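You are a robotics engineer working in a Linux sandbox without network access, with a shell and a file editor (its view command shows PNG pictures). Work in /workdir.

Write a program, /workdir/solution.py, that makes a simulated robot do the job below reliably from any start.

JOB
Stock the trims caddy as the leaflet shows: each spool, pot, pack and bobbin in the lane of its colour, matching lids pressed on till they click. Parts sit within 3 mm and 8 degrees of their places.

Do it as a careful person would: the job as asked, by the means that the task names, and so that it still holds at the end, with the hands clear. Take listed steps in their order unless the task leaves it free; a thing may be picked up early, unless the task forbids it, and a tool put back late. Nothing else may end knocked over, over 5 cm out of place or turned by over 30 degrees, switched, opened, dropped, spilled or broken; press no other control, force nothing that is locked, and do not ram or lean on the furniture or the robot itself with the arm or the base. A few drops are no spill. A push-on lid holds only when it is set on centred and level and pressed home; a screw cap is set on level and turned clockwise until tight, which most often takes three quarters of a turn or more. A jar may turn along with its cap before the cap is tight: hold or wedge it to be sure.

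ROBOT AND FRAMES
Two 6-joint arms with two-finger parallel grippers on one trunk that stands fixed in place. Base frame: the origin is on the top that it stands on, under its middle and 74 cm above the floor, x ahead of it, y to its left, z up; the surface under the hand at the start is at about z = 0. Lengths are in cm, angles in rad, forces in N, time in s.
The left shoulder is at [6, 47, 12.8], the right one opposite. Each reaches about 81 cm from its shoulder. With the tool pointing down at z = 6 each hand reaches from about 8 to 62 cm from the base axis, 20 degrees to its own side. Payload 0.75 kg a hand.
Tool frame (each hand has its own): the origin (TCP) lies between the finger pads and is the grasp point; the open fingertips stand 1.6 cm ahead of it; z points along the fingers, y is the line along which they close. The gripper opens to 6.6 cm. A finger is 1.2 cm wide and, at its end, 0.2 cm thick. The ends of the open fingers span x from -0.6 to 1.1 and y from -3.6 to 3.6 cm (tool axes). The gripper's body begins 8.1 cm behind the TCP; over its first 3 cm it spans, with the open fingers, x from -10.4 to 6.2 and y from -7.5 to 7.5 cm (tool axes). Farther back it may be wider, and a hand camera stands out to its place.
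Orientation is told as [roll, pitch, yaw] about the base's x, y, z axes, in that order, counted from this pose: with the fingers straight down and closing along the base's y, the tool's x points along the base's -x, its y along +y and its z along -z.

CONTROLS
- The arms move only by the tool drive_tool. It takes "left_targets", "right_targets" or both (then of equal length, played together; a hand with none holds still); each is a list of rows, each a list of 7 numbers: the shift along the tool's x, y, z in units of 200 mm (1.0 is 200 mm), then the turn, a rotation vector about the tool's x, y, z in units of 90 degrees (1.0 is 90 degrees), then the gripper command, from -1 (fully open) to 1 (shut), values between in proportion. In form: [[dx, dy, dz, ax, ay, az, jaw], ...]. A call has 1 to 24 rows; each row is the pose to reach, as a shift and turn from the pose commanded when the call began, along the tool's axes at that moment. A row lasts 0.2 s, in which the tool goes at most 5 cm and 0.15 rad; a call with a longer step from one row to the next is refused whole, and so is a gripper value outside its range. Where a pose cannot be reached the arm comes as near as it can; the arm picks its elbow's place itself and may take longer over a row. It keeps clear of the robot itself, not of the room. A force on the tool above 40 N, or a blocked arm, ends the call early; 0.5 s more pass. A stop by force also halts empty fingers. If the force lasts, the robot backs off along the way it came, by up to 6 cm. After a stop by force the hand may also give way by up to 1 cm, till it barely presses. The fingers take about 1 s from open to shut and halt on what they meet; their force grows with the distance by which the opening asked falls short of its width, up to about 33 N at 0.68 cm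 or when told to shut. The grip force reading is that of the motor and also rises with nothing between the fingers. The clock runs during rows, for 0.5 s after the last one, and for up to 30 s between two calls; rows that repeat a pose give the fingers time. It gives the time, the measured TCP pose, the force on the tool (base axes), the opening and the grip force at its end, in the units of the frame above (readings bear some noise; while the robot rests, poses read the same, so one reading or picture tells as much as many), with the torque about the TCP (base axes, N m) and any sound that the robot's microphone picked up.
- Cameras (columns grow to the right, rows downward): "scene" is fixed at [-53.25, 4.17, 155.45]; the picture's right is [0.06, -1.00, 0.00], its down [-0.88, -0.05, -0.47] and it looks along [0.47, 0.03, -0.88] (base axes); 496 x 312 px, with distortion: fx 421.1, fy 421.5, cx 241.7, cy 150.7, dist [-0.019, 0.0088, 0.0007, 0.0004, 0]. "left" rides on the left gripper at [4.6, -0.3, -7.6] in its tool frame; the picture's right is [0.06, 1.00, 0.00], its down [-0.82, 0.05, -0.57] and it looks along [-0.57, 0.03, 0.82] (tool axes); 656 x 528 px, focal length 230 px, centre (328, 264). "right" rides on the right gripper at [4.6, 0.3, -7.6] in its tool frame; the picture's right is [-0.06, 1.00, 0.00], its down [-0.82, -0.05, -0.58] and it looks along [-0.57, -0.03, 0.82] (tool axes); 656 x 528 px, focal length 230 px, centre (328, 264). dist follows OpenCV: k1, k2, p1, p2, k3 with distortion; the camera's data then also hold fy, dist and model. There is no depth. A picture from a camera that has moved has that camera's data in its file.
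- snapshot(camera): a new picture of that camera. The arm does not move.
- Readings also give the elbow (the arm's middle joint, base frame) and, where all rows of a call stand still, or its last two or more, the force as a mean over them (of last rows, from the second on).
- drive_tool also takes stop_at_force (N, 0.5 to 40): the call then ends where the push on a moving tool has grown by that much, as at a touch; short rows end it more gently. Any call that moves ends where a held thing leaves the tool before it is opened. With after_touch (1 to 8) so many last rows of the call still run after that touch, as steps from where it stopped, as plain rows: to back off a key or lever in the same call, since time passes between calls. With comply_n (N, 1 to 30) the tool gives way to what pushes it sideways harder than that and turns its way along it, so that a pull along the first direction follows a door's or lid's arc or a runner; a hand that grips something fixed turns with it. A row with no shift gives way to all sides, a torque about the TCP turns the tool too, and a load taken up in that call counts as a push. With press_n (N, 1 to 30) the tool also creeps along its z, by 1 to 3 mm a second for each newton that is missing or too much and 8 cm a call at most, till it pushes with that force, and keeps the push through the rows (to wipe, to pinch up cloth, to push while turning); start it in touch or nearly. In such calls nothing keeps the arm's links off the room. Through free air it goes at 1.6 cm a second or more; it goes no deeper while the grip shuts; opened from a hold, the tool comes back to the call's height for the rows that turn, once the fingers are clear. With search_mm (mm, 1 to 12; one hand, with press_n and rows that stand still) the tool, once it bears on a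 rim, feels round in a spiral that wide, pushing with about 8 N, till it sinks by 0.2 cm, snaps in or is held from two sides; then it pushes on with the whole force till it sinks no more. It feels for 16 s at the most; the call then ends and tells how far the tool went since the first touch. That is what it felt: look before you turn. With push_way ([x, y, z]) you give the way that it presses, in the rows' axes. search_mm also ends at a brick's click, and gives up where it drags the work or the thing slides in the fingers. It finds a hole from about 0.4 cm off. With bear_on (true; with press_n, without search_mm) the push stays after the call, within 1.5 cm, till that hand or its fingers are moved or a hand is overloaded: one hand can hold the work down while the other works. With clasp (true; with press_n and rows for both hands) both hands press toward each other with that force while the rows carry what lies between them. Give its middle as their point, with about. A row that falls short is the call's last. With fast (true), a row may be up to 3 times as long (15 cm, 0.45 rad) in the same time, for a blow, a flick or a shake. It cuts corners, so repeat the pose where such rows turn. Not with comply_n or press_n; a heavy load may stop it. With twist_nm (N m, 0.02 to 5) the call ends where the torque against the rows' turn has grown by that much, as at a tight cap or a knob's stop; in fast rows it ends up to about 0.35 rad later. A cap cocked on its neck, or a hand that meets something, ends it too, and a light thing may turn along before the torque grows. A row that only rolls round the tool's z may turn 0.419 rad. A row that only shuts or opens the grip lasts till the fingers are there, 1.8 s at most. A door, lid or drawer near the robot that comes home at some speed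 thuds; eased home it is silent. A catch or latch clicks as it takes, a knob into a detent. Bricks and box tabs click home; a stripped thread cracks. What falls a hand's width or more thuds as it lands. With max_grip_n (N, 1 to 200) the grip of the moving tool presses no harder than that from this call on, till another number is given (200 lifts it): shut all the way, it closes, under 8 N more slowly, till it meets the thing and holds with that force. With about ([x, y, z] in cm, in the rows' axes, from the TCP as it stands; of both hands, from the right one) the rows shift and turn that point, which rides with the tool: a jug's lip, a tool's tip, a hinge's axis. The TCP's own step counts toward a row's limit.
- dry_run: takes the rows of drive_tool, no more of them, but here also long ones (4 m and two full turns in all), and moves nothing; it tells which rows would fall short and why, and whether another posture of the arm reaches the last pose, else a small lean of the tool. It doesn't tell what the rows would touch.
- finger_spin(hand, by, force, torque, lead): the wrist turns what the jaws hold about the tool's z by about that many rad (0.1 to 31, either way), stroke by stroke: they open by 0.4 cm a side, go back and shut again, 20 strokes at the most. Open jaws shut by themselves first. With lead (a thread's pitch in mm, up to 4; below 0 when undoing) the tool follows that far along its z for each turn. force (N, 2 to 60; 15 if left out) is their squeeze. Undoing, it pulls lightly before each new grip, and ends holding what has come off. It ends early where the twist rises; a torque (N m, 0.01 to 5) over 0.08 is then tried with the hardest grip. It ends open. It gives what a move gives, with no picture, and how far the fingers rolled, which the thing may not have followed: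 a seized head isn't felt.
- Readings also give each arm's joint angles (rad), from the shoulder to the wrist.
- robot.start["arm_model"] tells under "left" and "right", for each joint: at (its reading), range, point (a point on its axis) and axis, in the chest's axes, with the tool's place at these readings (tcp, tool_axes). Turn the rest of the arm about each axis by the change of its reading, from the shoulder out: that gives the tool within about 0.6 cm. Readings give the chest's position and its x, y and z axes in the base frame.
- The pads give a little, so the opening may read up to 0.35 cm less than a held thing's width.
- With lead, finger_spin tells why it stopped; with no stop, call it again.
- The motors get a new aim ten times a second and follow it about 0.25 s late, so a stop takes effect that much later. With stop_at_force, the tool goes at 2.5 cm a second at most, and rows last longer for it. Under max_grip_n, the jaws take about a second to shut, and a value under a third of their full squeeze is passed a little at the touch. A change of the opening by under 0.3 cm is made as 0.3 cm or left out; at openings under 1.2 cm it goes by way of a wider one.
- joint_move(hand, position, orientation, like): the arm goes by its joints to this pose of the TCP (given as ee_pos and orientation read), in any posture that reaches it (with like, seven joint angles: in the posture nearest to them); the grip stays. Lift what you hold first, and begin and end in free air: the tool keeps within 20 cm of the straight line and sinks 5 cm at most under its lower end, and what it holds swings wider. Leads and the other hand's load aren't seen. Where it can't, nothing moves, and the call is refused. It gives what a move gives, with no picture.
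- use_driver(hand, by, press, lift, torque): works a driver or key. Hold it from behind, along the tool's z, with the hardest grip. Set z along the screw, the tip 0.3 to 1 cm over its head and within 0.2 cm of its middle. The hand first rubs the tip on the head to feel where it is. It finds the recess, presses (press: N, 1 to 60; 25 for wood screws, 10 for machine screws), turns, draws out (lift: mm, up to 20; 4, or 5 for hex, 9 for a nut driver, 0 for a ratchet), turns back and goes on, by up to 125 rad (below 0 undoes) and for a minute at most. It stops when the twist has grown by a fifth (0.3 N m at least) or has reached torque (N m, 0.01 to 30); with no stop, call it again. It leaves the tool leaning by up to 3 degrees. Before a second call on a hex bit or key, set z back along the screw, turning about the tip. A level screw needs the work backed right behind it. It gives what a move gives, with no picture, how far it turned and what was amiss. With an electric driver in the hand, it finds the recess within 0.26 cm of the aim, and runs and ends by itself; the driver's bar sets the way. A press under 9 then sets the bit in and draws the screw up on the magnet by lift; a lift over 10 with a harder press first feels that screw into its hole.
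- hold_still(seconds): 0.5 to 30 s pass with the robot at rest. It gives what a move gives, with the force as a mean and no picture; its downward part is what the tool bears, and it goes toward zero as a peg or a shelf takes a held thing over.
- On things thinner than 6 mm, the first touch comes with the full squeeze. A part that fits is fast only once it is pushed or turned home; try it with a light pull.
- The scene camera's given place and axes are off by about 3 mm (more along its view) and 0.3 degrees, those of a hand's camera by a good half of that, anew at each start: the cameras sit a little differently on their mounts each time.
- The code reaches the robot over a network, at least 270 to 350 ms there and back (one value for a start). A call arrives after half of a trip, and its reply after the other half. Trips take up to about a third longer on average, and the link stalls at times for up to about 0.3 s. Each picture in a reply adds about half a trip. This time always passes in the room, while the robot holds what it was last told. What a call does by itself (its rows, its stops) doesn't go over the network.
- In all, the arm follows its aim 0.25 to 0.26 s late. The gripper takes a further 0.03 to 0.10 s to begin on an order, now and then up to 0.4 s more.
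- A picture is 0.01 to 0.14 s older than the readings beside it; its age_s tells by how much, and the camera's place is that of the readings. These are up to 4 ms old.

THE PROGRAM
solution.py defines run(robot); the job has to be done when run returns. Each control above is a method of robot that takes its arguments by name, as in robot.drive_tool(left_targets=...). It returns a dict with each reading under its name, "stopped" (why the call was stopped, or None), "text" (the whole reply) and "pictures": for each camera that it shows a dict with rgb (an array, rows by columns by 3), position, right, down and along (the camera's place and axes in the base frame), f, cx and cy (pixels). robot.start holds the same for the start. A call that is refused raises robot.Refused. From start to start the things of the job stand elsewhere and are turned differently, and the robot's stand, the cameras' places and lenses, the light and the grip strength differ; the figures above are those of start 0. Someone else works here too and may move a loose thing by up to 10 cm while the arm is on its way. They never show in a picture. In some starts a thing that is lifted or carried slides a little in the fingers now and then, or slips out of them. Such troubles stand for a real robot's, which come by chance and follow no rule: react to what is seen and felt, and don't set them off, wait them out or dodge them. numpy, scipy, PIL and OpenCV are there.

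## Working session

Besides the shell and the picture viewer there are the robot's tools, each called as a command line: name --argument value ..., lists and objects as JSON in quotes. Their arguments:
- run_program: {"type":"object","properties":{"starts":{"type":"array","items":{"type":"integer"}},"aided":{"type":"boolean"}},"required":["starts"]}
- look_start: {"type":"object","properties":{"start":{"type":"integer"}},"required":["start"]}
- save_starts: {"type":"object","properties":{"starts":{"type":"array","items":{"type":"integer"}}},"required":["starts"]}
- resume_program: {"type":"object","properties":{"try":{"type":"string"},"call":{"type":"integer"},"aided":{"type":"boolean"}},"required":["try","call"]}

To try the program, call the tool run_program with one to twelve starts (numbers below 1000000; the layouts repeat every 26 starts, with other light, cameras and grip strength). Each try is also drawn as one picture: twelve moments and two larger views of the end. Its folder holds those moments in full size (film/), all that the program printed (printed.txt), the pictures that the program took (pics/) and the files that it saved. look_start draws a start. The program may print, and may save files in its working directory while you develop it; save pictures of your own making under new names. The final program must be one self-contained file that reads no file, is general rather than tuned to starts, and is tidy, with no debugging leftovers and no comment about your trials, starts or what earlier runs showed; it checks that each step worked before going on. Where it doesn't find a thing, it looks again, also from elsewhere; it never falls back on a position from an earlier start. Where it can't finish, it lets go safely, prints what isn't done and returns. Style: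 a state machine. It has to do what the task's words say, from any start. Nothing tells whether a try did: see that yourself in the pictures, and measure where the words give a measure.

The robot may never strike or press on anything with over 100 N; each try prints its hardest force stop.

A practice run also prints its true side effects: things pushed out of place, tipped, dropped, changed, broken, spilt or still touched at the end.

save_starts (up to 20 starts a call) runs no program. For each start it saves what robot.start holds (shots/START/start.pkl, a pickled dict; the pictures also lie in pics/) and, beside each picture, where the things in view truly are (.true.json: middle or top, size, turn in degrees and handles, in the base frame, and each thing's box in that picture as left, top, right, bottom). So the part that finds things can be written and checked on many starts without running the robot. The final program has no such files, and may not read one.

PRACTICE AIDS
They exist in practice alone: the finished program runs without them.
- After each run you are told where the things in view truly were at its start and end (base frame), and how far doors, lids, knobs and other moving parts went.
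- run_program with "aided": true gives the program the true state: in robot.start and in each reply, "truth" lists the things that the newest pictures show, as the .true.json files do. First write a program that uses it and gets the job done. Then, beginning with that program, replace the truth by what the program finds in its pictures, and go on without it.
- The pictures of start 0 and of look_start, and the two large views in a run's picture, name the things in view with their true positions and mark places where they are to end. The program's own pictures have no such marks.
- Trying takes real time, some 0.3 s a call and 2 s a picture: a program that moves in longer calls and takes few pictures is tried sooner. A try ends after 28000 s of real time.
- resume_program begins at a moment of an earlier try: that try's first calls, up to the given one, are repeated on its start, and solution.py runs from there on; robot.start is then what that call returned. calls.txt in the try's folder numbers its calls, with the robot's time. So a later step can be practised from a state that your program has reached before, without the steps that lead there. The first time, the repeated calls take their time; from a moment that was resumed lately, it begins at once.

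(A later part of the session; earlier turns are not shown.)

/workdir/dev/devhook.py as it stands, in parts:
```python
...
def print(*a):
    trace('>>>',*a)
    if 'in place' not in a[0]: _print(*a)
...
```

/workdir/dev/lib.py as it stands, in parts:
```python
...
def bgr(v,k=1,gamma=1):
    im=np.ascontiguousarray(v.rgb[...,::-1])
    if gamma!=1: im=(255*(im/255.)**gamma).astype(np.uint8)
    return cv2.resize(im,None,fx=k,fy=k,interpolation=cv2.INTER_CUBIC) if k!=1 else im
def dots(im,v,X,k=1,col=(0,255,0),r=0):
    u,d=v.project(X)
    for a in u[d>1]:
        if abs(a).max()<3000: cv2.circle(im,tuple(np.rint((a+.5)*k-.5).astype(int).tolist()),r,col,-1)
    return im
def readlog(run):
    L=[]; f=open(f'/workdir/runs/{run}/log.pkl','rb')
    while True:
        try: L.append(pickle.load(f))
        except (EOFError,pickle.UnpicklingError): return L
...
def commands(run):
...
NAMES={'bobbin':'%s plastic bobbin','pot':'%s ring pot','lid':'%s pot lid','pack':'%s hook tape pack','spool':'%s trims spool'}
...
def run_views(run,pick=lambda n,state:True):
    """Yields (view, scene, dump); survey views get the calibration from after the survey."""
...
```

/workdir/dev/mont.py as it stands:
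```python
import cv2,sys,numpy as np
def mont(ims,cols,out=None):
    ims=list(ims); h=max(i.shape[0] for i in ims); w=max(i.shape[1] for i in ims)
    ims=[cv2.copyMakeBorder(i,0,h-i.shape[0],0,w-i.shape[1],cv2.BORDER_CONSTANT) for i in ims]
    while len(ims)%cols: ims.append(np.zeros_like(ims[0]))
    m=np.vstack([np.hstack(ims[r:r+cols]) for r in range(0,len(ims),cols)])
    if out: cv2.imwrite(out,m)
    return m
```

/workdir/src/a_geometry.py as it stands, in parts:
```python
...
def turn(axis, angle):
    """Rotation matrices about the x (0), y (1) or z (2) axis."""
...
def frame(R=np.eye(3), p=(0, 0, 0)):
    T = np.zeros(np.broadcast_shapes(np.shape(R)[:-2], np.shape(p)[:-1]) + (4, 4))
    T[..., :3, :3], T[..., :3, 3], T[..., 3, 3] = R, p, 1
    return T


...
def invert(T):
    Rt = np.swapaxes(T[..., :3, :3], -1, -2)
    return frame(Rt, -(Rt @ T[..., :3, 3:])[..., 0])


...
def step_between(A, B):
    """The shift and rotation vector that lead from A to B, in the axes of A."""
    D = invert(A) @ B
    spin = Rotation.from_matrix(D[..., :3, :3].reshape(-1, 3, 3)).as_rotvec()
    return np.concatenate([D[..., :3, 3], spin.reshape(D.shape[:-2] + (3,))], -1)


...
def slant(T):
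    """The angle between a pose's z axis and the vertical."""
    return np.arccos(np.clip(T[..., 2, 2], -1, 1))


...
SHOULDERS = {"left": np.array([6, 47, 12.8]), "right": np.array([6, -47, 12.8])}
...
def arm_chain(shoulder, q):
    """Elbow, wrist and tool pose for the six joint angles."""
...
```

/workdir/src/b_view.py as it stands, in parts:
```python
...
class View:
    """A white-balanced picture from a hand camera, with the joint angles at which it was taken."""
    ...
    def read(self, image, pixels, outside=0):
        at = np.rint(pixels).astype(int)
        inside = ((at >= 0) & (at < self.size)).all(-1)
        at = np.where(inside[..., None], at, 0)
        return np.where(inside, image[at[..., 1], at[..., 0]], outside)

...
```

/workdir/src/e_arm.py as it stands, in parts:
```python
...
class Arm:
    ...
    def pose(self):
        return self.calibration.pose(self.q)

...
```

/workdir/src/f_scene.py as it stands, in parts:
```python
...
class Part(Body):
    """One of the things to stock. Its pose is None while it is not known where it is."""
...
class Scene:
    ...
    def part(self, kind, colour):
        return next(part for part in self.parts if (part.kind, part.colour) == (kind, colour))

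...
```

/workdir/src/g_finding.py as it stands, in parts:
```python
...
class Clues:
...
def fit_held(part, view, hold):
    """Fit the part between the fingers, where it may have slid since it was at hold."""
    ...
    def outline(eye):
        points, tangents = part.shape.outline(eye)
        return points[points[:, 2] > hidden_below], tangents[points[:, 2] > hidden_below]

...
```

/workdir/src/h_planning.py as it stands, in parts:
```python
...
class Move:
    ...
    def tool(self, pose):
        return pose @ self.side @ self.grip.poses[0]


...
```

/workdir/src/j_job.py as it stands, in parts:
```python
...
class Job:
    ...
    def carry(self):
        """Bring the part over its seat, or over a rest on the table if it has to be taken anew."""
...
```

View /workdir/v/a.png

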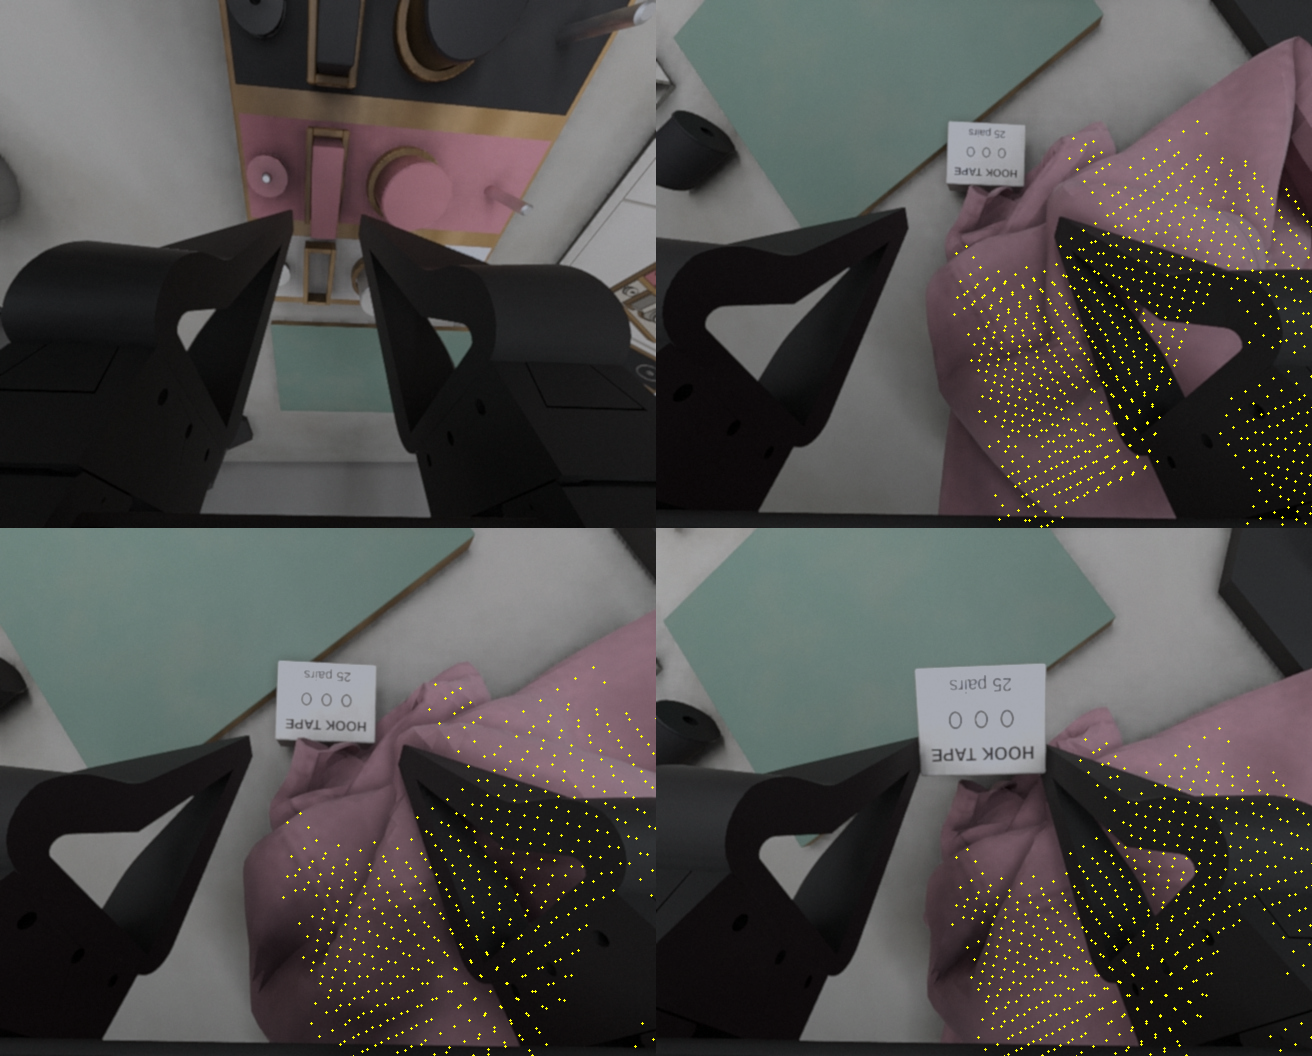

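```bash
cd /workdir; cat > dev/mk_held.py <<'E'
"""Collect all held views with truth into one pickle."""
exec(open('/workdir/dev/lib.py').read())
out=[]
for run in sys.argv[2:]:
    L=readlog(run); grasp=0; gid={}
    for e in L:
        if e.get('tag')=='state' and e['state']=='grasp': grasp=e['n']
        if e.get('tag')=='view': gid[e['n']]=grasp
    cad=None
    for v,sc,d in run_views(run,lambda n,s:s in('grasp','carry','insert','press','set_down','approach')):
        cad=v.truth.get('trims caddy',cad)
        if d['state']=='approach' or v.gap>6 or v.gap<.5: continue
        t=v.truth.get(NAMES[v.part.kind]%v.part.colour)
        W=sc.caddy.pose@invert(frame(turn(2,np.radians(cad['yaw'])),cad['centre'][:2]+[1.8]))
        a=v.arm; v.arm=None; v.truth=None; v.load=None; kind,colour=v.part.kind,v.part.colour; v.part=None
        v.rgb=cv2.imencode('.png',v.rgb)[1]; v.kinds=cv2.imencode('.png',v.kinds)[1]; v.clear=cv2.imencode('.png',v.clear)[1]
        out.append(dict(run=run,n=v.n,grasp=gid[v.n],state=d['state'],kind=kind,colour=colour,view=v.__dict__,hold=d['hold'],t=t,W=W,side=a.side,caddy=sc.caddy.pose))
    print(run,len(out))
pickle.dump(out,open(sys.argv[1],'wb'))
E
python dev/mk_held.py dev/held.pkl 014_start2 014_start13 $(ls runs | grep ^017); python - <<'E'
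exec(open('/workdir/dev/lib.py').read())
H=pickle.load(open('/workdir/dev/held.pkl','rb'))
print(next(h['t'] for h in H if h['kind']=='pack'))
print(next(h['t'] for h in H if h['kind']=='spool'))
print(next(h['t'] for h in H if h['kind']=='lid'))
E
```

```text
014_start2 59
014_start13 118
017_start26 187
017_start27 250
017_start29 314
017_start33 411
017_start35 479
017_start37 543
017_start41 611
017_start43 679
{'name': 'black hook tape pack', 'centre': [37.3, 35.7, 8.6], 'size': [5.2, 1.6, 4.2], 'yaw': -71.0, 'tilt': 1, 'foot_top_z': [6.5, 10.8]}
{'name': 'black trims spool', 'centre': [43.2, 32.6, 9.4], 'size': [3.5, 3.3, 5.8], 'yaw': -158.0, 'tilt': 1, 'foot_top_z': [6.5, 12.3]}
{'name': 'black pot lid', 'centre': [35.5, -28.1, 6.7], 'size': [4.1, 4.1, 1.0], 'yaw': 91.0, 'tilt': 0, 'foot_top_z': [6.2, 7.2]}
```

```bash
cd /workdir; cat >> dev/lib.py <<'E'
def held_view(h):
    v=View.__new__(View); v.__dict__.update(h['view'])
    for k in('rgb','kinds','clear'): setattr(v,k,cv2.imdecode(getattr(v,k),cv2.IMREAD_UNCHANGED))
    return v
def held_err(h,pose):
    """z error in mm, tilt estimate and true tilt, xy error"""
    t=h['t']
    if not t: return None
    c=carry(h['W'],np.array([t['centre']]))[0]; s=np.degrees(slant(pose)); tt=t['tilt']
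    return (pose[:3,3]-c)*10,min(s,180-s),min(tt,180-tt)
E
cat > /tmp/a.py <<'E'
exec(open('/workdir/dev/lib.py').read())
H=pickle.load(open('/workdir/dev/held.pkl','rb'))
g=None
for h in H:
    if h['kind']!='pack': continue
    v=held_view(h); p=Part(h['kind'],h['colour']); f=fit_held(p,v,h['hold'])
    if g!=(h['run'],h['grasp']): g=(h['run'],h['grasp']); print('\n',h['run'][-7:],h['colour'][:2],'gap %.1f lean %.0f'%(v.gap,180-np.degrees(slant(invert(h['hold'])))),end=': ')
    e=held_err(h,f.pose); e0=held_err(h,v.tool@h['hold'])
    if e: print('#%d %.2f/%d [%.0f>%.0f|%d]'%(h['n'],f.support,f.count,e0[1],e[1],e[2]),end=' ')
E
python /tmp/a.py
```

```text
 _start2 bl gap 1.4 lean 10: #384 0.84/96 [0>1|1] #386 0.56/96 [0>0|1] #388 0.68/96 [0>1|1] #396 0.68/96 [0>1|1] 
 _start2 pi gap 1.4 lean 0: #429 0.74/98 [1>2|2] #431 0.62/98 [0>2|1] #433 0.66/95 [0>1|2] #441 0.59/95 [0>0|1] #449 0.72/98 [0>3|4] 
 _start2 wh gap 1.4 lean 10: #473 0.75/94 [0>1|1] #475 0.69/93 [1>1|2] #477 0.76/92 [0>1|1] #485 0.77/92 [0>0|1] 
 start13 bl gap 1.4 lean 0: #398 0.83/98 [0>1|1] #401 0.62/97 [0>1|1] #403 0.57/97 [0>1|0] 
 start13 pi gap 1.4 lean 0: #427 0.63/95 [1>1|2] #429 0.59/96 [0>0|1] #431 0.59/97 [0>0|1] #438 0.56/97 [0>0|1] 
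 start13 wh gap 5.0 lean 0: #461 0.78/122 [1>1|0] #463 0.69/121 [0>1|0] #465 0.64/121 [0>0|1] 
 start26 bl gap 4.9 lean 10: #401 0.78/109 [1>0|1] #403 0.77/108 [0>1|0] #405 0.72/108 [0>0|0] #411 0.71/106 [0>2|0] 
 start26 pi gap 1.4 lean 10: #425 0.87/99 [1>1|1] #427 0.85/99 [1>2|1] #429 0.79/99 [0>1|1] #435 0.83/98 [0>0|1] 
 start26 wh gap 4.9 lean 10: #450 0.66/138 [1>3|1] #452 0.78/135 [1>3|3] #454 0.75/136 [0>0|1] #460 0.75/136 [1>1|1] 
 start27 bl gap 1.4 lean 0: #433 0.85/95 [0>1|0] #435 0.74/95 [0>1|0] #437 0.79/95 [1>0|1] #443 0.81/100 [0>9|1] 
 start27 pi gap 4.9 lean 0: #457 0.69/121 [0>1|0] #459 0.75/113 [0>16|0] #461 0.75/113 [0>0|16] #467 0.74/113 [0>0|16] 
 start27 wh gap 5.0 lean 0: #481 0.68/119 [0>2|0] #483 0.72/119 [0>3|2] #485 0.78/119 [0>0|1] #491 0.78/114 [0>18|1] 
 start29 bl gap 4.8 lean 90: #370 0.78/120 [90>89|90] #374 0.74/119 [90>88|88] 
 start29 bl gap 4.8 lean 38: #391 0.87/112 [89>86|90] #393 0.75/111 [1>1|5] #395 0.75/111 [0>0|4] #401 0.76/110 [0>0|4] 
 start29 pi gap 1.4 lean 0: #415 0.55/96 [0>3|1] #417 0.62/95 [0>2|3] #419 0.59/95 [0>0|1] #425 0.69/94 [0>1|2] 
 start29 wh gap 1.3 lean 10: #448 0.81/98 [1>3|1] #450 0.71/97 [1>1|1] #452 0.73/96 [0>0|2] #458 0.77/97 [0>3|3] 
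 start33 bl gap 1.5 lean 0: #608 0.84/101 [0>1|0] #611 0.56/99 [0>1|1] #613 0.66/100 [0>1|1] #619 0.78/99 [0>1|1] 
 start33 pi gap 1.4 lean 0: #641 0.71/98 [1>2|1] #643 0.56/98 [0>2|2] #645 0.66/98 [0>2|1] #651 0.73/98 [0>0|1] 
 start33 wh gap 1.4 lean 10: #666 0.86/40 [1>6|1] #668 0.79/39 [1>1|5] #670 0.83/40 [0>1|6] #676 0.90/41 [1>1|7] 
 start35 bl gap 1.4 lean 10: #372 0.80/94 [1>1|1] #374 0.54/95 [0>1|1] #376 0.57/95 [0>0|1] #382 0.50/94 [0>0|1] 
 start35 pi gap 1.4 lean 0: #404 0.65/97 [0>2|2] #406 0.46/96 [0>2|1] #408 0.50/96 [1>0|1] #415 0.48/94 [0>1|1] #421 0.64/96 [0>1|0] 
 start35 wh gap 5.1 lean 52: #437 0.71/90 [86>84|84] #440 0.79/80 [0>1|1] 
 start35 wh gap 1.4 lean 10: #455 0.51/93 [0>1|1] #457 0.49/94 [0>0|1] #459 0.70/93 [0>1|0] #466 0.70/93 [0>1|0] #474 0.74/94 [1>1|0] 
 start37 bl gap 5.0 lean 0: #377 0.80/118 [12>13|12] #379 0.79/118 [0>0|0] #381 0.66/118 [0>1|1] #388 0.63/118 [0>0|0] #395 0.73/117 [1>1|1] 
 start37 pi gap 1.5 lean 0: #410 0.71/97 [0>0|0] #412 0.54/98 [0>0|0] #414 0.55/98 [0>1|1] #420 0.74/96 [0>1|1] 
 start37 wh gap 1.5 lean 10: #434 0.73/96 [1>2|1] #436 0.65/96 [1>2|1] #438 0.73/96 [0>0|1] #444 0.64/97 [0>1|1] 
 start41 bl gap 1.4 lean 20: #356 0.83/92 [0>1|1] #358 0.77/94 [0>1|0] #360 0.68/93 [0>0|1] #366 0.68/91 [0>2|1] 
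 start41 pi gap 5.0 lean 60: #382 0.34/89 [90>90|86] #386 0.84/123 [1>4|3] 
 start41 pi gap 1.4 lean 0: #401 0.70/99 [0>1|0] #403 0.70/99 [0>2|1] #405 0.64/99 [0>0|1] #411 0.67/99 [0>2|2] 
 start41 wh gap 1.4 lean 10: #425 0.73/97 [1>1|1] #427 0.69/98 [1>2|1] #429 0.72/96 [0>0|1] #435 0.62/96 [0>0|1] 
 start43 bl gap 5.0 lean 90: #319 0.78/120 [90>89|90] #321 0.72/119 [90>88|89] 
 start43 bl gap 5.0 lean 30: #336 0.96/47 [90>90|90] #341 0.63/58 [1>1|1] #343 0.77/58 [0>0|1] #349 0.88/58 [0>1|1] 
 start43 pi gap 5.0 lean 90: #363 0.65/134 [90>89|90] #365 0.60/134 [90>90|90] 
 start43 pi gap 5.0 lean 30: #380 0.93/44 [90>90|90] #384 0.74/58 [1>1|1] #386 0.81/58 [0>0|1] #394 0.82/58 [0>0|1] #400 0.85/58 [0>1|1] 
 start43 wh gap 5.0 lean 10: #414 0.65/121 [13>12|12] #416 0.69/121 [1>1|1] #418 0.71/120 [0>1|0] #424 0.74/120 [0>1|1] 
```

```bash
cd /workdir; cat > /tmp/a.py <<'E'
exec(open('/workdir/dev/lib.py').read())
H=pickle.load(open('/workdir/dev/held.pkl','rb'))
ims=[]
for run,n in(('27',459),('27',491),('27',443),('33',666),('29',391),('29',393)):
    h=next(h for h in H if h['run'].endswith(run) and h['n']==n)
    v=held_view(h); p=Part(h['kind'],h['colour']); f=fit_held(p,v,h['hold']); k=2
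    im=bgr(v,k,.7)
    for pose,col in((v.tool@h['hold'],(0,255,0)),(f.pose,(0,0,255))):
        P,_=p.shape.outline(carry(invert(pose),v.eye[None])[0]); dots(im,v,carry(pose,P),k,col,1)
    ims.append(im[130*k:380*k,220*k:440*k])
cv2.imwrite('/workdir/v/a.png',np.vstack([np.hstack(ims[:3]),np.hstack(ims[3:])]))
E
python /tmp/a.py
```

```text
(no output)
```

View /workdir/v/a.png

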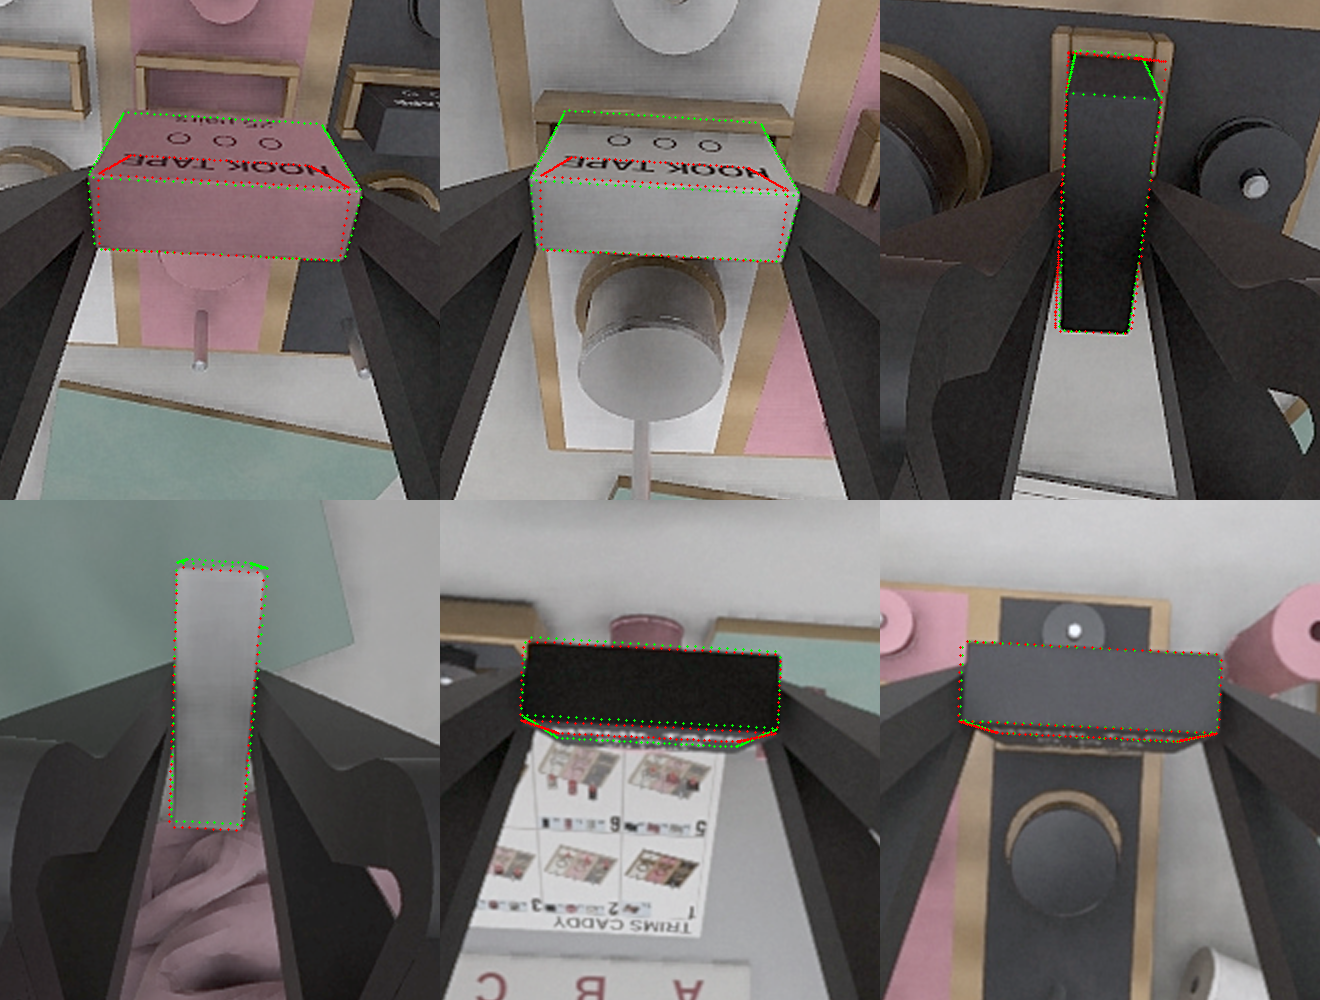

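```bash
cd /workdir; cat > /tmp/a.py <<'E'
exec(open('/workdir/dev/lib.py').read())
H=pickle.load(open('/workdir/dev/held.pkl','rb'))
from collections import defaultdict
G=defaultdict(list)
for h in H: G[h['run'],h['grasp']].append(h)
for k,hs in G.items():
    h0=hs[0]; out=[]
    for h in hs:
        if not h['t']: continue
        T=h['view']['tool']; e=held_err(h,T@h0['hold']); d=-T[:3,:3].T@e[0]; out.append((h['n'],h['state'][0],d,e[1],e[2]))
    if len(out)<2: continue
    D=np.array([o[2] for o in out]); dev=np.abs(D-D[0]).max(); dt=max(abs(o[3]-o[4]) for o in out)
    if dev>2.6 or dt>3.5: print(k[0][-7:],h0['colour'],h0['kind'],' '.join('#%d%s%s %.0f|%d'%(n,s,d.round().astype(int),a,b) for n,s,d,a,b in out))
print(len(G))
E
python /tmp/a.py; grep -l "left the tool" runs/*/trace.txt
```

```text
_start2 black bobbin #78g[-2 -2  0] 0|1 #80c[-1  0  1] 0|1 #82i[-2  0  1] 0|0 #90i[-1  0  0] 0|0 #97i[-2 -1  0] 0|1
_start2 white bobbin #163g[-2 -2 -1] 0|1 #165c[-3  1  0] 1|1 #167i[-1  0  0] 1|0 #175i[-1  0  0] 2|3 #183i[0 0 0] 2|8
_start2 pink spool #553g[-1 -1  1] 0|0 #556c[-2 -1  1] 1|1 #558i[1 0 1] 1|1 #566i[2 0 0] 1|4 #574i[3 0 0] 5|1
start13 black bobbin #82g[1 1 2] 0|0 #84c[-1  1  3] 13|13 #86i[-2  0  2] 14|13 #94i[-3  0  2] 14|12 #102i[-2  0  2] 13|11
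start13 white bobbin #161g[3 1 2] 1|1 #163c[ 1 -1  2] 2|2 #165i[ 2 -1  3] 1|2
start13 black pot #187g[ 4 -2 -3] 17|17 #191c[ 1 -1  8] 1|2 #193i[3 0 9] 2|1
start13 pink pot #213g[3 0 4] 0|0 #215c[1 1 4] 0|0 #217i[0 0 4] 0|0 #224i[ 1 -1  5] 0|0
start13 white pot #247g[ 2  0 -1] 0|0 #249c[-1  0 -1] 0|0 #251i[-1  0 -1] 0|0
start13 black lid #274g[2 1 1] 0|0 #276c[ 0 -1  1] 0|0 #278i[1 0 1] 0|0 #285i[1 0 2] 1|1 #292i[ 2 -1  2] 2|1 #299i[2 0 3] 3|0 #307c[ 1 -1  2] 2|3 #309i[2 0 2] 6|0
start13 pink lid #334g[3 0 2] 0|0 #336c[0 0 3] 0|0 #338i[0 0 3] 0|0
start13 white pack #461g[-2 -2  0] 1|0 #463c[0 0 1] 0|0 #465i[2 1 1] 1|1
start13 black spool #485g[-3  0  0] 0|0 #487c[-2  0  1] 1|1 #489i[ 0 -1  0] 1|1 #497i[-1 -2  0] 0|0 #505i[-1 -2  0] 0|2
start13 pink spool #531g[3 1 1] 1|0 #533c[0 0 2] 1|1 #535i[0 1 2] 1|1
start26 black lid #290g[0 0 0] 0|0 #292c[1 0 0] 1|1 #294i[ 0  0 -1] 0|0 #301i[1 1 0] 1|1 #309i[1 0 0] 2|1 #317p[ 2  1 -5] 6|2
start26 pink lid #333g[ 1 -1 -1] 1|1 #335c[ 1 -1 -1] 0|0 #337i[ 2  1 -1] 1|0 #346p[ 2  0 -5] 4|2
start26 white lid #361g[0 0 1] 0|0 #363c[ 0  1 -1] 0|0 #365i[2 0 0] 0|0 #375p[ 0  1 -6] 8|41
start26 black pack #401g[ 0  2 -2] 1|1 #403c[ 2  0 -2] 0|0 #405i[ 0  0 -2] 0|0 #411i[ 1 -1 -2] 0|0
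start26 pink pack #425g[-2  1 -5] 1|1 #427c[ 1  0 -4] 0|1 #429i[ 1  1 -3] 2|1 #435i[ 1  0 -4] 2|1
start26 black spool #474g[-3  0 -2] 0|0 #477c[ 0  1 -2] 0|0 #479i[ 0  1 -2] 1|1 #485i[ 0  1 -1] 1|0
start26 white spool #523g[-4  0  0] 1|1 #525c[-1  0 -1] 0|0 #527i[-1  1 -1] 1|1 #533i[-1  0 -1] 1|1
start27 black bobbin #177g[ 1 -2 -1] 1|1 #179c[ 2  2 -2] 0|0 #181i[ 0  0 -2] 1|1 #187i[0 0 0] 1|1
start27 white bobbin #235g[ 1 -3 -1] 1|1 #237c[ 0 -1 -2] 1|1 #239i[ 3  0 -2] 0|0 #246i[ 2  0 -2] 1|1 #254i[ 2  0 -2] 2|0
start27 white lid #404g[ 0  0 -1] 1|0 #406c[ 0  0 -1] 2|2 #408i[ 0  0 -1] 2|2 #416p[ 4  0 -6] 10|1
start29 black bobbin #121g[2 1 0] 25|25 #124c[-2 -2 -2] 1|1 #126i[-1  0 -2] 1|0 #133i[ 0  1 -2] 1|0
start29 white bobbin #182g[-1 -4  0] 1|1 #184c[ 0 -1 -2] 2|2 #186i[ 0 -1  0] 0|0 #193i[ 0 -1  0] 1|0 #199i[ 0  0 -2] 1|1
start29 pink pot #237g[-2  0 -1] 1|1 #239c[-1 -1 -2] 1|1 #241i[ 1 -1 -1] 0|0 #247i[-1  0 -1] 0|0
start29 black lid #285g[-4  0  0] 0|0 #287c[-1 -1 -2] 0|1 #289i[-1  0 -1] 0|0 #298p[ 1  1 -5] 2|1
start29 white pack #448g[ 2  1 -1] 1|1 #450c[-3 -1  4] 2|1 #452i[ 1 -2 -1] 2|2 #458i[-1  0 -1] 3|3
start33 white bobbin #162g[-2 -1  0] 18|1 #167c[-2  1 -1] 17|4 #169i[-3 -1  0] 17|4 #176i[-2  0  0] 18|4 #183i[-1 -1 -1] 18|1
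start33 pink lid #497g[ 0  0 -1] 21|20 #499c[ 4 -1  4] 1|1 #501i[-1 -2  1] 2|1 #509i[ 1 -1 -1] 1|0 #517p[ 0  0 -4] 3|1
start33 pink pack #641g[-1  0 -3] 1|1 #643c[ 2  1 -3] 2|2 #645i[ 1  0 -3] 1|1 #651i[ 1  1 -3] 1|1
start35 black bobbin #78g[-2 -3 -1] 1|1 #80c[ 0 -1 -2] 1|1 #82i[ 0  1 -2] 1|1 #88i[ 0  0 -2] 1|1
start35 pink bobbin #102g[ 1 -2 -1] 1|0 #104c[ 1 -1 -2] 1|1 #106i[ 2 -1 -2] 0|0 #112i[ 1  0 -2] 1|1
start35 white bobbin #126g[-3 -2  0] 0|1 #128c[-1  0 -1] 0|0 #130i[ 1 -1 -1] 0|0 #136i[-1  0 -1] 0|0
start35 black pot #152g[-2  1 -2] 19|19 #155c[ 0  0 -4] 0|0 #157i[ 1  1 -3] 1|0 #163i[ 0  0 -3] 0|0
start35 white pot #263g[-4 -1 -3] 1|0 #265c[-1 -2 -4] 0|1 #267i[-1 -1 -3] 1|0 #273i[-1 -1 -4] 1|0
start35 black lid #287g[ 0 -2 -1] 0|0 #289c[ 2  0 -2] 0|0 #291i[ 0  0 -2] 1|1 #299p[ 1  0 -3] 3|1
start35 pink lid #315g[-3 -1 -1] 0|0 #317c[ 0  0 -2] 0|1 #319i[-2  0 -2] 0|1 #329p[  2   0 -10] 4|1
start35 white pack #437g[4 2 2] 86|84 #440c[ 1 -3  1] 11|1
start35 black spool #489g[ 2 -2 -1] 90|90 #493c[ 1  0 -3] 0|1
start35 pink spool #550g[-2  1  1] 0|0 #552c[ 0  0 -1] 1|1 #554i[ 1  0 -1] 0|1 #560i[ 1  0 -1] 1|1
start35 white spool #574g[ 0  2 -2] 1|1 #576c[-1 -3 -1] 1|0 #578i[ 0 -3 -1] 1|0 #585i[ 0 -1 -1] 1|1
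start37 pink lid #309g[ 0 -1  1] 1|0 #311c[ 0 -1  0] 1|1 #313i[ 0 -1  0] 1|1 #322p[ 2  0 -2] 1|1
start41 black lid #231g[ 0  0 -1] 18|18 #233c[ 2  0 -2] 0|1 #235i[ 2  0 -2] 1|1 #243p[ 3 -1 -6] 4|4
start41 pink pack #382g[4 0 2] 90|86 #386c[ 7 -1  0] 3|3
start43 black pot #152g[1 0 0] 20|16 #155c[0 0 1] 11|15 #157i[ 0  0 -1] 11|14 #163i[0 0 0] 11|15
start43 black lid #226g[-2  0  0] 0|0 #228c[-2 -1  0] 0|1 #230i[ 0 -1  0] 0|1 #239p[ 2 -1 -3] 1|1
start43 pink lid #255g[ 2 -1  0] 0|0 #257c[ 0  0 -1] 0|1 #259i[ 1 -1 -1] 0|0 #266i[ 0 -1  0] 0|1 #274p[ 3 -2 -5] 1|1
start43 white lid #290g[-1 -1  0] 0|0 #292c[ 0 -1  0] 1|1 #294i[ 0 -1  0] 0|0 #302p[ 3 -1 -3] 2|1
start43 pink pack #363g[ 3  1 -4] 90|90 #365c[ 4 -2 -3] 90|90
start43 pink pack #380g[ 4 -1 -5] 90|90 #384c[ 2 -1 -1] 1|1 #386i[ 0  1 -2] 0|1 #394i[ 1  1 -2] 1|1 #400i[ 0  1 -2] 0|1
start43 white pack #414g[-2  0 -2] 13|12 #416c[ 2  1 -2] 1|1 #418i[ 1  1 -2] 2|0 #424i[ 1  1 -2] 2|1
181
runs/017_start27/trace.txt
```

```bash
cd /workdir; sed -n 366,402p runs/017_start26/trace.txt | cut -c1-150; grep -n -B8 -A14 "40 N" runs/017_start41/trace.txt | cut -c1-150 | head -60
```

```text
[363 682s] insert  
   held #365 0.83/83 [-0.  -0.   0.   0.  -0.1 -0. ] true seat [-0.  0.  3.]|0
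   Caddy #365 0.71/200 [-0.1  0.3  0.7  0.1 -0.1  0. ]
      slide #366 z 8.74 [-0.6  0.4 -1.5] [ 0.1 -0.8  1.7] gap 3.95
      slide #367 z 8.09 [-1.1 -0.   0.2] [-0.1  1.2  1.8] gap 3.95
      slide #368 z 7.44 [-0.4  0.6  2.5] [-0.4  0.4  1.1] gap 3.95
      slide #369 z 6.64 [1.1 0.8 2.7] [1.1 2.2 5.4] gap 3.95
      slide #370 z 6.32 [ 0.7 -0.3  2. ] [-2.1 -4.6  5. ] gap 3.95
[370 696s] press  
      press 18 {} [33.78 11.2   6.5 ] [ -4.3 -10.1  19.2]
      press 30 {} [34.07 11.55  6.5 ] [ -4.4 -10.4  26.5]
      press 30 {} [34.25 11.84  6.57] [-2.2 -8.9 29.4]
   #374 drive_tool None snap
   held #375 0.45/74 [ 0.1  0.2  3.7  0.8 15.8 -0. ] true seat [0.8 1.5 0.5]|41
   Caddy #375 0.65/145 [ 0.3 -0.8  0.7  0.1  0.  -0.1]
   BIAS lid right tool mm [-16.7  -0.2  13. ] z 3.0 tilt 8.3
[375 703s] release  true seat [0.8 1.5 0.5]|41
   Caddy #379 0.05/176 [ 0.2  0.2 -0.2 -0.1  0.2 -0.1]
   seated? white lid #379 0.40/128 [ 1.3 -0.9  6.   0.9 -2.8  0. ] true seat [0.5 0.8 0.6]|29
>>> white lid: it does not show in its place
[379 709s] recover  
[380 712s] choose  true seat [ 0.1 -0.1  0. ]|0
[380 712s] seek white lid true seat [ 0.1 -0.1  0. ]|0
   Caddy #385 0.07/470 [-2.2 -4.4  1.6 -0.2  0.3  0.2]
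   Caddy #385 0.65/610 [-0.3 -1.1  0.3  0.   0.2  0.2]
   Caddy #387 0.77/314 [-0.4 -1.  -0.4  0.   0.  -0. ]
   Caddy #389 0.68/448 [ 1.7 -0.2  0.6  0.1  0.1  0.4]
   Caddy #391 0.72/364 [-1.7 -0.4  1.2 -0.1  0.4 -0.2]
   Caddy #385 0.75/475 [ 0.3  1.6  0.3  0.   0.1 -0.1]
   seated? white lid #385 0.70/153 [ 0.1 -0.5  0.3 -0.1 -0.1 -0. ] true seat [ 0.1 -0.1  0. ]|0
[391 735s] choose  true seat [ 0.1 -0.1  0. ]|0
[391 735s] approach black pack true at [18.3, 29.8, 2.9]|0
   plan left cost 0.2 lean 10 grip [0.   0.51 2.23] 10 rest None
   Caddy #393 0.68/395 [ 0.3  1.3  1.1  0.   0.1 -0.1]
   track #393 0.89/161 [-1.1 -2.   0.9  0.3 -0.2  0. ]
   track #395 0.88/322 [-0.   0.1  0.1  0.3 -0.2 -0. ]
[395 741s] grasp  
257-[240 445s] press  
258-      press 18 {} [32.62  8.35  6.31] [-3.4 -6.2 15. ]
259-   #242 drive_tool None snap
260-      press 30 {} [32.74  8.67  6.02] [ -7.1 -13.9  27.4]
261-   held #243 0.40/85 [-1.   0.1  0.9  0.4  2.9 -0. ] true seat [-0.2  0.1  0.1]|4
262-   Caddy #243 0.68/184 [-0.1 -0.2 -0.   0.1 -0.  -0. ]
263-   BIAS lid right tool mm [-4.9 -0.   2.1] z -1.7 tilt 1.1
264-[243 448s] release  true seat [-0.2  0.1  0.1]|4
265:   #244 drive_tool stopped in row 1 (right hand): the force on the tool passed its limit at 40 N (the readings are from after the stop); the comma
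266:>>> black lid: stopped in row 1 (right hand): the force on the tool passed its limit at 40 N (the readings are from after the stop)
267-[244 450s] recover  
268-[245 452s] choose  true seat [0. 0. 0.]|0
269-[245 452s] seek black lid true seat [0. 0. 0.]|0
270-   Caddy #249 0.70/519 [-0.2  0.4 -0.1  0.   0.1  0.2]
271-   Caddy #251 0.72/457 [-0.1 -0.2  0.3 -0.2 -0.1 -0.1]
272-   Caddy #253 0.66/524 [-0.2 -0.1  0.5  0.3  0.3  0.3]
273-   Caddy #255 0.69/461 [-0.1  0.3  0.2  0.2  0.1 -0.2]
274-   Caddy #249 0.70/518 [ 0.4 -0.  -0.1  0.   0.1  0.1]
275-   seated? black lid #249 0.65/155 [ 0.7  0.6  0.5 -0.1  0.   0. ] true seat [0. 0. 0.]|0
276-[255 474s] choose  true seat [0. 0. 0.]|0
277-[255 474s] approach pink lid true at [33.6, -27.1, 1.3]|0
278-   plan right cost 1.6 lean 0 grip [0.29 0.   1.4 ] 0 rest (array([12., 10.,  1.]), 0)
279-   Caddy #259 0.67/98 [ 1.   0.3  1.1  0.  -0.1 -0.2]
280-   track #259 0.74/149 [-0.4  0.3  0.9 -0.1  0.1 -0. ]
```

```bash
cd /workdir; cat > /tmp/a.py <<'E'
exec(open('/workdir/dev/lib.py').read())
# joint stiffness from force readings
def jac(sh,q):
    T=arm_chain(sh,q)[2]; J=np.zeros((6,6))
    for i in range(6):
        d=np.zeros(6); d[i]=1e-5; T2=arm_chain(sh,q+d)[2]; s=step_between(T,T2)/1e-5
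        J[:3,i]=T[:3,:3]@s[:3]/100; J[3:,i]=T[:3,:3]@s[3:]
    return J
X=[];Y=[]
for run in('017_start26','017_start35','014_start2','017_start43'):
    X=[];Y=[]
    for c in commands(run):
        if 'press_n' in c['args'] or c['r']['stopped']: bad=3
        s=c['side']; r=c['r']; W=np.r_[r[s+'_wrist_force'],r[s+'_wrist_torque']]
        tau=jac(SHOULDERS[s],c['q']).T@W
        d=c['q']-c['qc']
        if np.isfinite(d).all() and abs(d).max()<.08 and 'press_n' not in c['args'] and not r['stopped']: X.append(d); Y.append(tau)
    X=np.array(X);Y=np.array(Y)
    print(run,len(X))
    for i in range(6):
        m=np.ones(len(X),bool)
        for _ in range(5):
            k,b=np.polyfit(X[m,i],Y[m,i],1); res=Y[:,i]-k*X[:,i]-b; m=abs(res)<2.5*res[m].std()
        print('  joint',i,'K %.1f Nm/rad b %.2f res %.3f  tau range'%(k,b,res[m].std()),Y[:,i].min().round(2),Y[:,i].max().round(2),m.mean().round(2))
E
python /tmp/a.py
```

```text
017_start26 389
  joint 0 K 6.4 Nm/rad b -0.00 res 0.240  tau range -0.95 1.14 0.95
  joint 1 K 24.1 Nm/rad b -0.32 res 0.667  tau range -6.27 1.85 0.96
  joint 2 K 101.3 Nm/rad b -1.12 res 0.727  tau range -4.18 2.31 0.97
  joint 3 K 6.9 Nm/rad b 0.01 res 0.109  tau range -0.45 0.62 0.97
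  joint 4 K -38.3 Nm/rad b -0.12 res 0.762  tau range -2.34 2.0 0.99
  joint 5 K -0.3 Nm/rad b 0.00 res 0.024  tau range -0.07 0.07 0.98
017_start35 401
  joint 0 K 27.2 Nm/rad b 0.00 res 0.238  tau range -1.21 1.26 0.96
  joint 1 K 29.5 Nm/rad b -0.44 res 0.671  tau range -8.03 1.92 0.93
  joint 2 K 100.2 Nm/rad b -0.86 res 0.638  tau range -4.25 2.69 0.94
  joint 3 K 4.1 Nm/rad b 0.00 res 0.106  tau range -0.66 0.37 0.97
  joint 4 K -27.6 Nm/rad b -0.06 res 0.686  tau range -2.19 2.01 0.96
  joint 5 K 0.4 Nm/rad b 0.00 res 0.023  tau range -0.24 0.07 0.97
014_start2 454
  joint 0 K 23.5 Nm/rad b -0.01 res 0.241  tau range -1.1 0.85 0.97
  joint 1 K 20.1 Nm/rad b -0.25 res 0.738  tau range -10.86 1.95 0.89
  joint 2 K 101.7 Nm/rad b -1.13 res 0.921  tau range -6.42 2.49 0.94
  joint 3 K 4.9 Nm/rad b -0.01 res 0.106  tau range -0.43 0.65 0.99
  joint 4 K -3.3 Nm/rad b -0.10 res 0.683  tau range -2.6 2.31 0.94
  joint 5 K 0.5 Nm/rad b 0.00 res 0.022  tau range -0.11 0.1 0.96
017_start43 370
  joint 0 K 26.4 Nm/rad b 0.00 res 0.258  tau range -1.05 1.14 0.95
  joint 1 K 32.1 Nm/rad b -0.43 res 0.688  tau range -9.6 1.9 0.94
  joint 2 K 89.8 Nm/rad b -0.86 res 0.704  tau range -4.74 2.63 0.93
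  joint 3 K -1.0 Nm/rad b 0.00 res 0.123  tau range -0.32 1.2 0.97
  joint 4 K -4.3 Nm/rad b -0.07 res 0.703  tau range -2.36 1.9 0.97
  joint 5 K 0.5 Nm/rad b 0.00 res 0.023  tau range -0.17 0.06 0.98
```

```bash
cd /workdir; cat > /tmp/a.py <<'E'
exec(open('/workdir/dev/lib.py').read())
for run,lo,hi in(('017_start26',312,322),('017_start26',369,381),('017_start41',239,247)):
    L=readlog(run); print(run)
    for e in L:
        if e['kind'] in('drive_tool','joint_move') and lo<=e['n']<=hi:
            r=e['r']; s='right' if 'right_targets' in e['args'] or e['args'].get('hand')=='right' else 'left'
            a={k:v for k,v in e['args'].items() if 'targets' not in k and k!='push_way'}; rows=e['args'].get(s+'_targets',[[0]*7])
            print(e['n'],'%.1f'%r['t'],len(rows),np.array(rows[-1][:3])*20,a if e['kind']=='drive_tool' else 'JM',np.array(r[s+'_ee_pos']),np.degrees(r[s+'_orientation']).round(1),r[s+'_wrist_force'],r[s+'_wrist_torque'],r[s+'_finger_gap'],r.get('heard'),[k for k in r if not k.startswith(('left','right','chest')) and k not in('t','truth','pictures','stopped','heard')])
E
python /tmp/a.py | cut -c1-230
```

```text
017_start26
312 594.6 10 [ 0.63 -0.09  2.11] {} [17.34 11.36  7.28] [  1.8 -12.7  84.8] [-0.2, 0.2, 1.7] [-0.12, -0.02, 0.01] 3.95 None []
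313 596.7 6 [0.2  0.16 1.04] {} [17.36 11.38  6.27] [  1.7 -12.4  84.3] [0.2, 0.5, 1.9] [-0.09, 0.03, 0.04] 3.95 None []
314 598.4 4 [0.06 0.14 0.38] {} [17.37 11.52  6.06] [  1.6 -12.7  84.6] [0.7, -0.4, 6.4] [-0.19, -0.02, -0.01] 3.95 None []
315 600.2 5 [0. 0. 0.] {'press_n': 18} [17.37 11.62  5.96] [  1.6 -13.5  84.5] [-1.0, -8.5, 18.7] [-0.29, 0.02, -0.02] 3.95 None []
316 602.1 5 [0. 0. 0.] {'press_n': 30} [17.41 11.82  5.59] [  1.6 -14.6  84.3] [-2.4, -12.7, 28.4] [-0.28, 0.01, -0.02] 3.95 snap []
318 604.1 1 [0. 0. 0.] {} [17.77 11.71  4.33] [  1.5 -14.3  84.5] [2.4, -2.6, 18.1] [-0.3, 0.45, 0.21] 5.45 None []
319 606.5 8 [ 0.12  0.13 -3.02] {} [16.91 10.48  3.68] [  1.9 -11.1  84.9] [1.5, 8.3, -1.0] [0.12, 0.03, -0.02] 5.45 None []
320 608.4 5 [-0.13  0.1  -3.13] {} [16.7   9.85  6.6 ] [  2.  -11.4  85. ] [1.4, 4.2, -2.4] [0.13, 0.04, 0.0] 5.45 None []
322 610.2 1 [0 0 0] JM [16.71  9.77  6.24] [  2.1 -11.   85. ] [0.2, 1.0, 2.0] [-0.02, 0.0, 0.0] 5.45 None []
017_start26
369 693.9 6 [ 0.43 -0.17  0.81] {} [33.77 10.48  6.46] [  2.6 -29.4  53.5] [1.1, 2.2, 5.4] [-0.18, 0.08, -0.03] 3.95 None ['stops so far']
370 695.5 4 [0.35 0.21 0.38] {} [33.73 10.37  6.07] [  2.5 -29.2  53.5] [-2.1, -4.6, 5.0] [0.03, 0.01, -0.03] 3.95 None ['stops so far']
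371 697.4 5 [0. 0. 0.] {'press_n': 18} [33.87 10.61  6.04] [  2.6 -30.4  53.4] [-4.3, -10.1, 19.2] [-0.2, 0.1, -0.02] 3.95 None ['stops so far']
372 699.3 5 [0. 0. 0.] {'press_n': 30} [34.19 10.95  6.03] [  3.  -32.4  52.9] [-4.4, -10.4, 26.5] [-0.29, 0.07, -0.12] 3.95 None ['stops so far']
373 701.2 5 [0. 0. 0.] {'press_n': 30} [34.39 11.23  6.09] [  3.1 -33.7  53. ] [-2.2, -8.9, 29.4] [-0.25, 0.01, -0.09] 3.95 None ['stops so far']
374 703.0 2 [ 1.38 -0.16  2.08] {'stop_at_force': 40} [34.92 11.86  5.79] [  3.5 -36.5  52.7] [-0.3, -4.3, 30.6] [-0.12, 0.06, 0.0] 3.95 snap ['stops so far']
376 705.1 1 [0. 0. 0.] {} [34.18 11.6   3.2 ] [  2.5 -34.3  53.9] [-1.7, -2.6, 25.0] [-0.19, -0.45, -0.18] 5.47 None ['stops so far']
377 707.4 7 [ 0.83  0.25 -2.19] {} [33.43  9.92  3.23] [  2.2 -32.3  53.5] [5.2, 9.6, 13.5] [0.22, -0.09, -0.01] 5.55 None ['stops so far']
378 709.1 4 [ 0.21 -0.09 -2.89] {} [32.08  8.    3.3 ] [  0.7 -29.6  55.8] [6.4, 12.1, 5.3] [-0.06, -0.29, 0.25] 5.55 None ['stops so far']
380 711.9 7 [ 0.24  0.1  -3.4 ] {} [30.45  5.74  4.14] [  1.2 -26.5  54.4] [3.3, 6.7, -1.3] [0.1, -0.08, 0.07] 5.55 None ['stops so far']
381 713.0 1 [0 0 0] JM [30.46  5.72  4.14] [  1.1 -26.5  54.6] [0.1, -0.8, 6.1] [-0.11, -0.09, -0.03] 5.55 None ['stops so far']
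017_start41
239 442.6 5 [0.28 0.01 0.79] {} [32.37  7.55  6.11] [ -2.9 -18.1  66.7] [-1.4, -2.6, 1.0] [0.07, 0.05, 0.04] 3.96 None []
240 444.6 6 [-0.6  -0.16 -1.2 ] {} [32.42  7.7   6.08] [ -2.8 -18.7  66.7] [1.6, 4.7, -0.7] [0.06, -0.1, 0.01] 3.96 None []
241 446.4 5 [0. 0. 0.] {'press_n': 18} [32.46  7.83  6.02] [ -2.7 -20.4  66.7] [-3.4, -6.2, 15.0] [-0.34, 0.1, -0.02] 3.96 None []
242 448.2 5 [0. 0. 0.] {'press_n': 30} [32.57  8.16  5.72] [ -2.7 -22.3  66.8] [-7.1, -13.9, 27.4] [-0.26, 0.2, 0.0] 3.96 snap []
244 449.8 1 [0. 0. 0.] {} [32.57  8.09  4.45] [ -2.4 -21.7  66.5] [-0.9, -1.9, 2.0] [0.04, -0.11, -0.04] 4.63 None ['stops so far', 'stopped in row 1 (right hand)']
245 452.4 9 [-0.8  -0.16 -5.26] {} [32.15  7.1   8.72] [ -2.7 -22.6  66.6] [4.3, 7.4, -1.1] [0.1, -0.06, 0.05] 5.52 None ['stops so far']
246 453.5 1 [0 0 0] JM [32.02  6.84  7.98] [ -2.7 -21.4  66.6] [-1.5, -3.8, -0.1] [-0.01, -0.06, -0.05] 5.52 None ['stops so far']
247 458.5 21 [ 37.25 -21.36 -27.85] {} [ 32.68 -42.38  20.52] [-1.3  1.3  2.8] [4.4, 1.2, 0.8] [0.03, -0.14, -0.04] 6.6 None ['stops so far']
```

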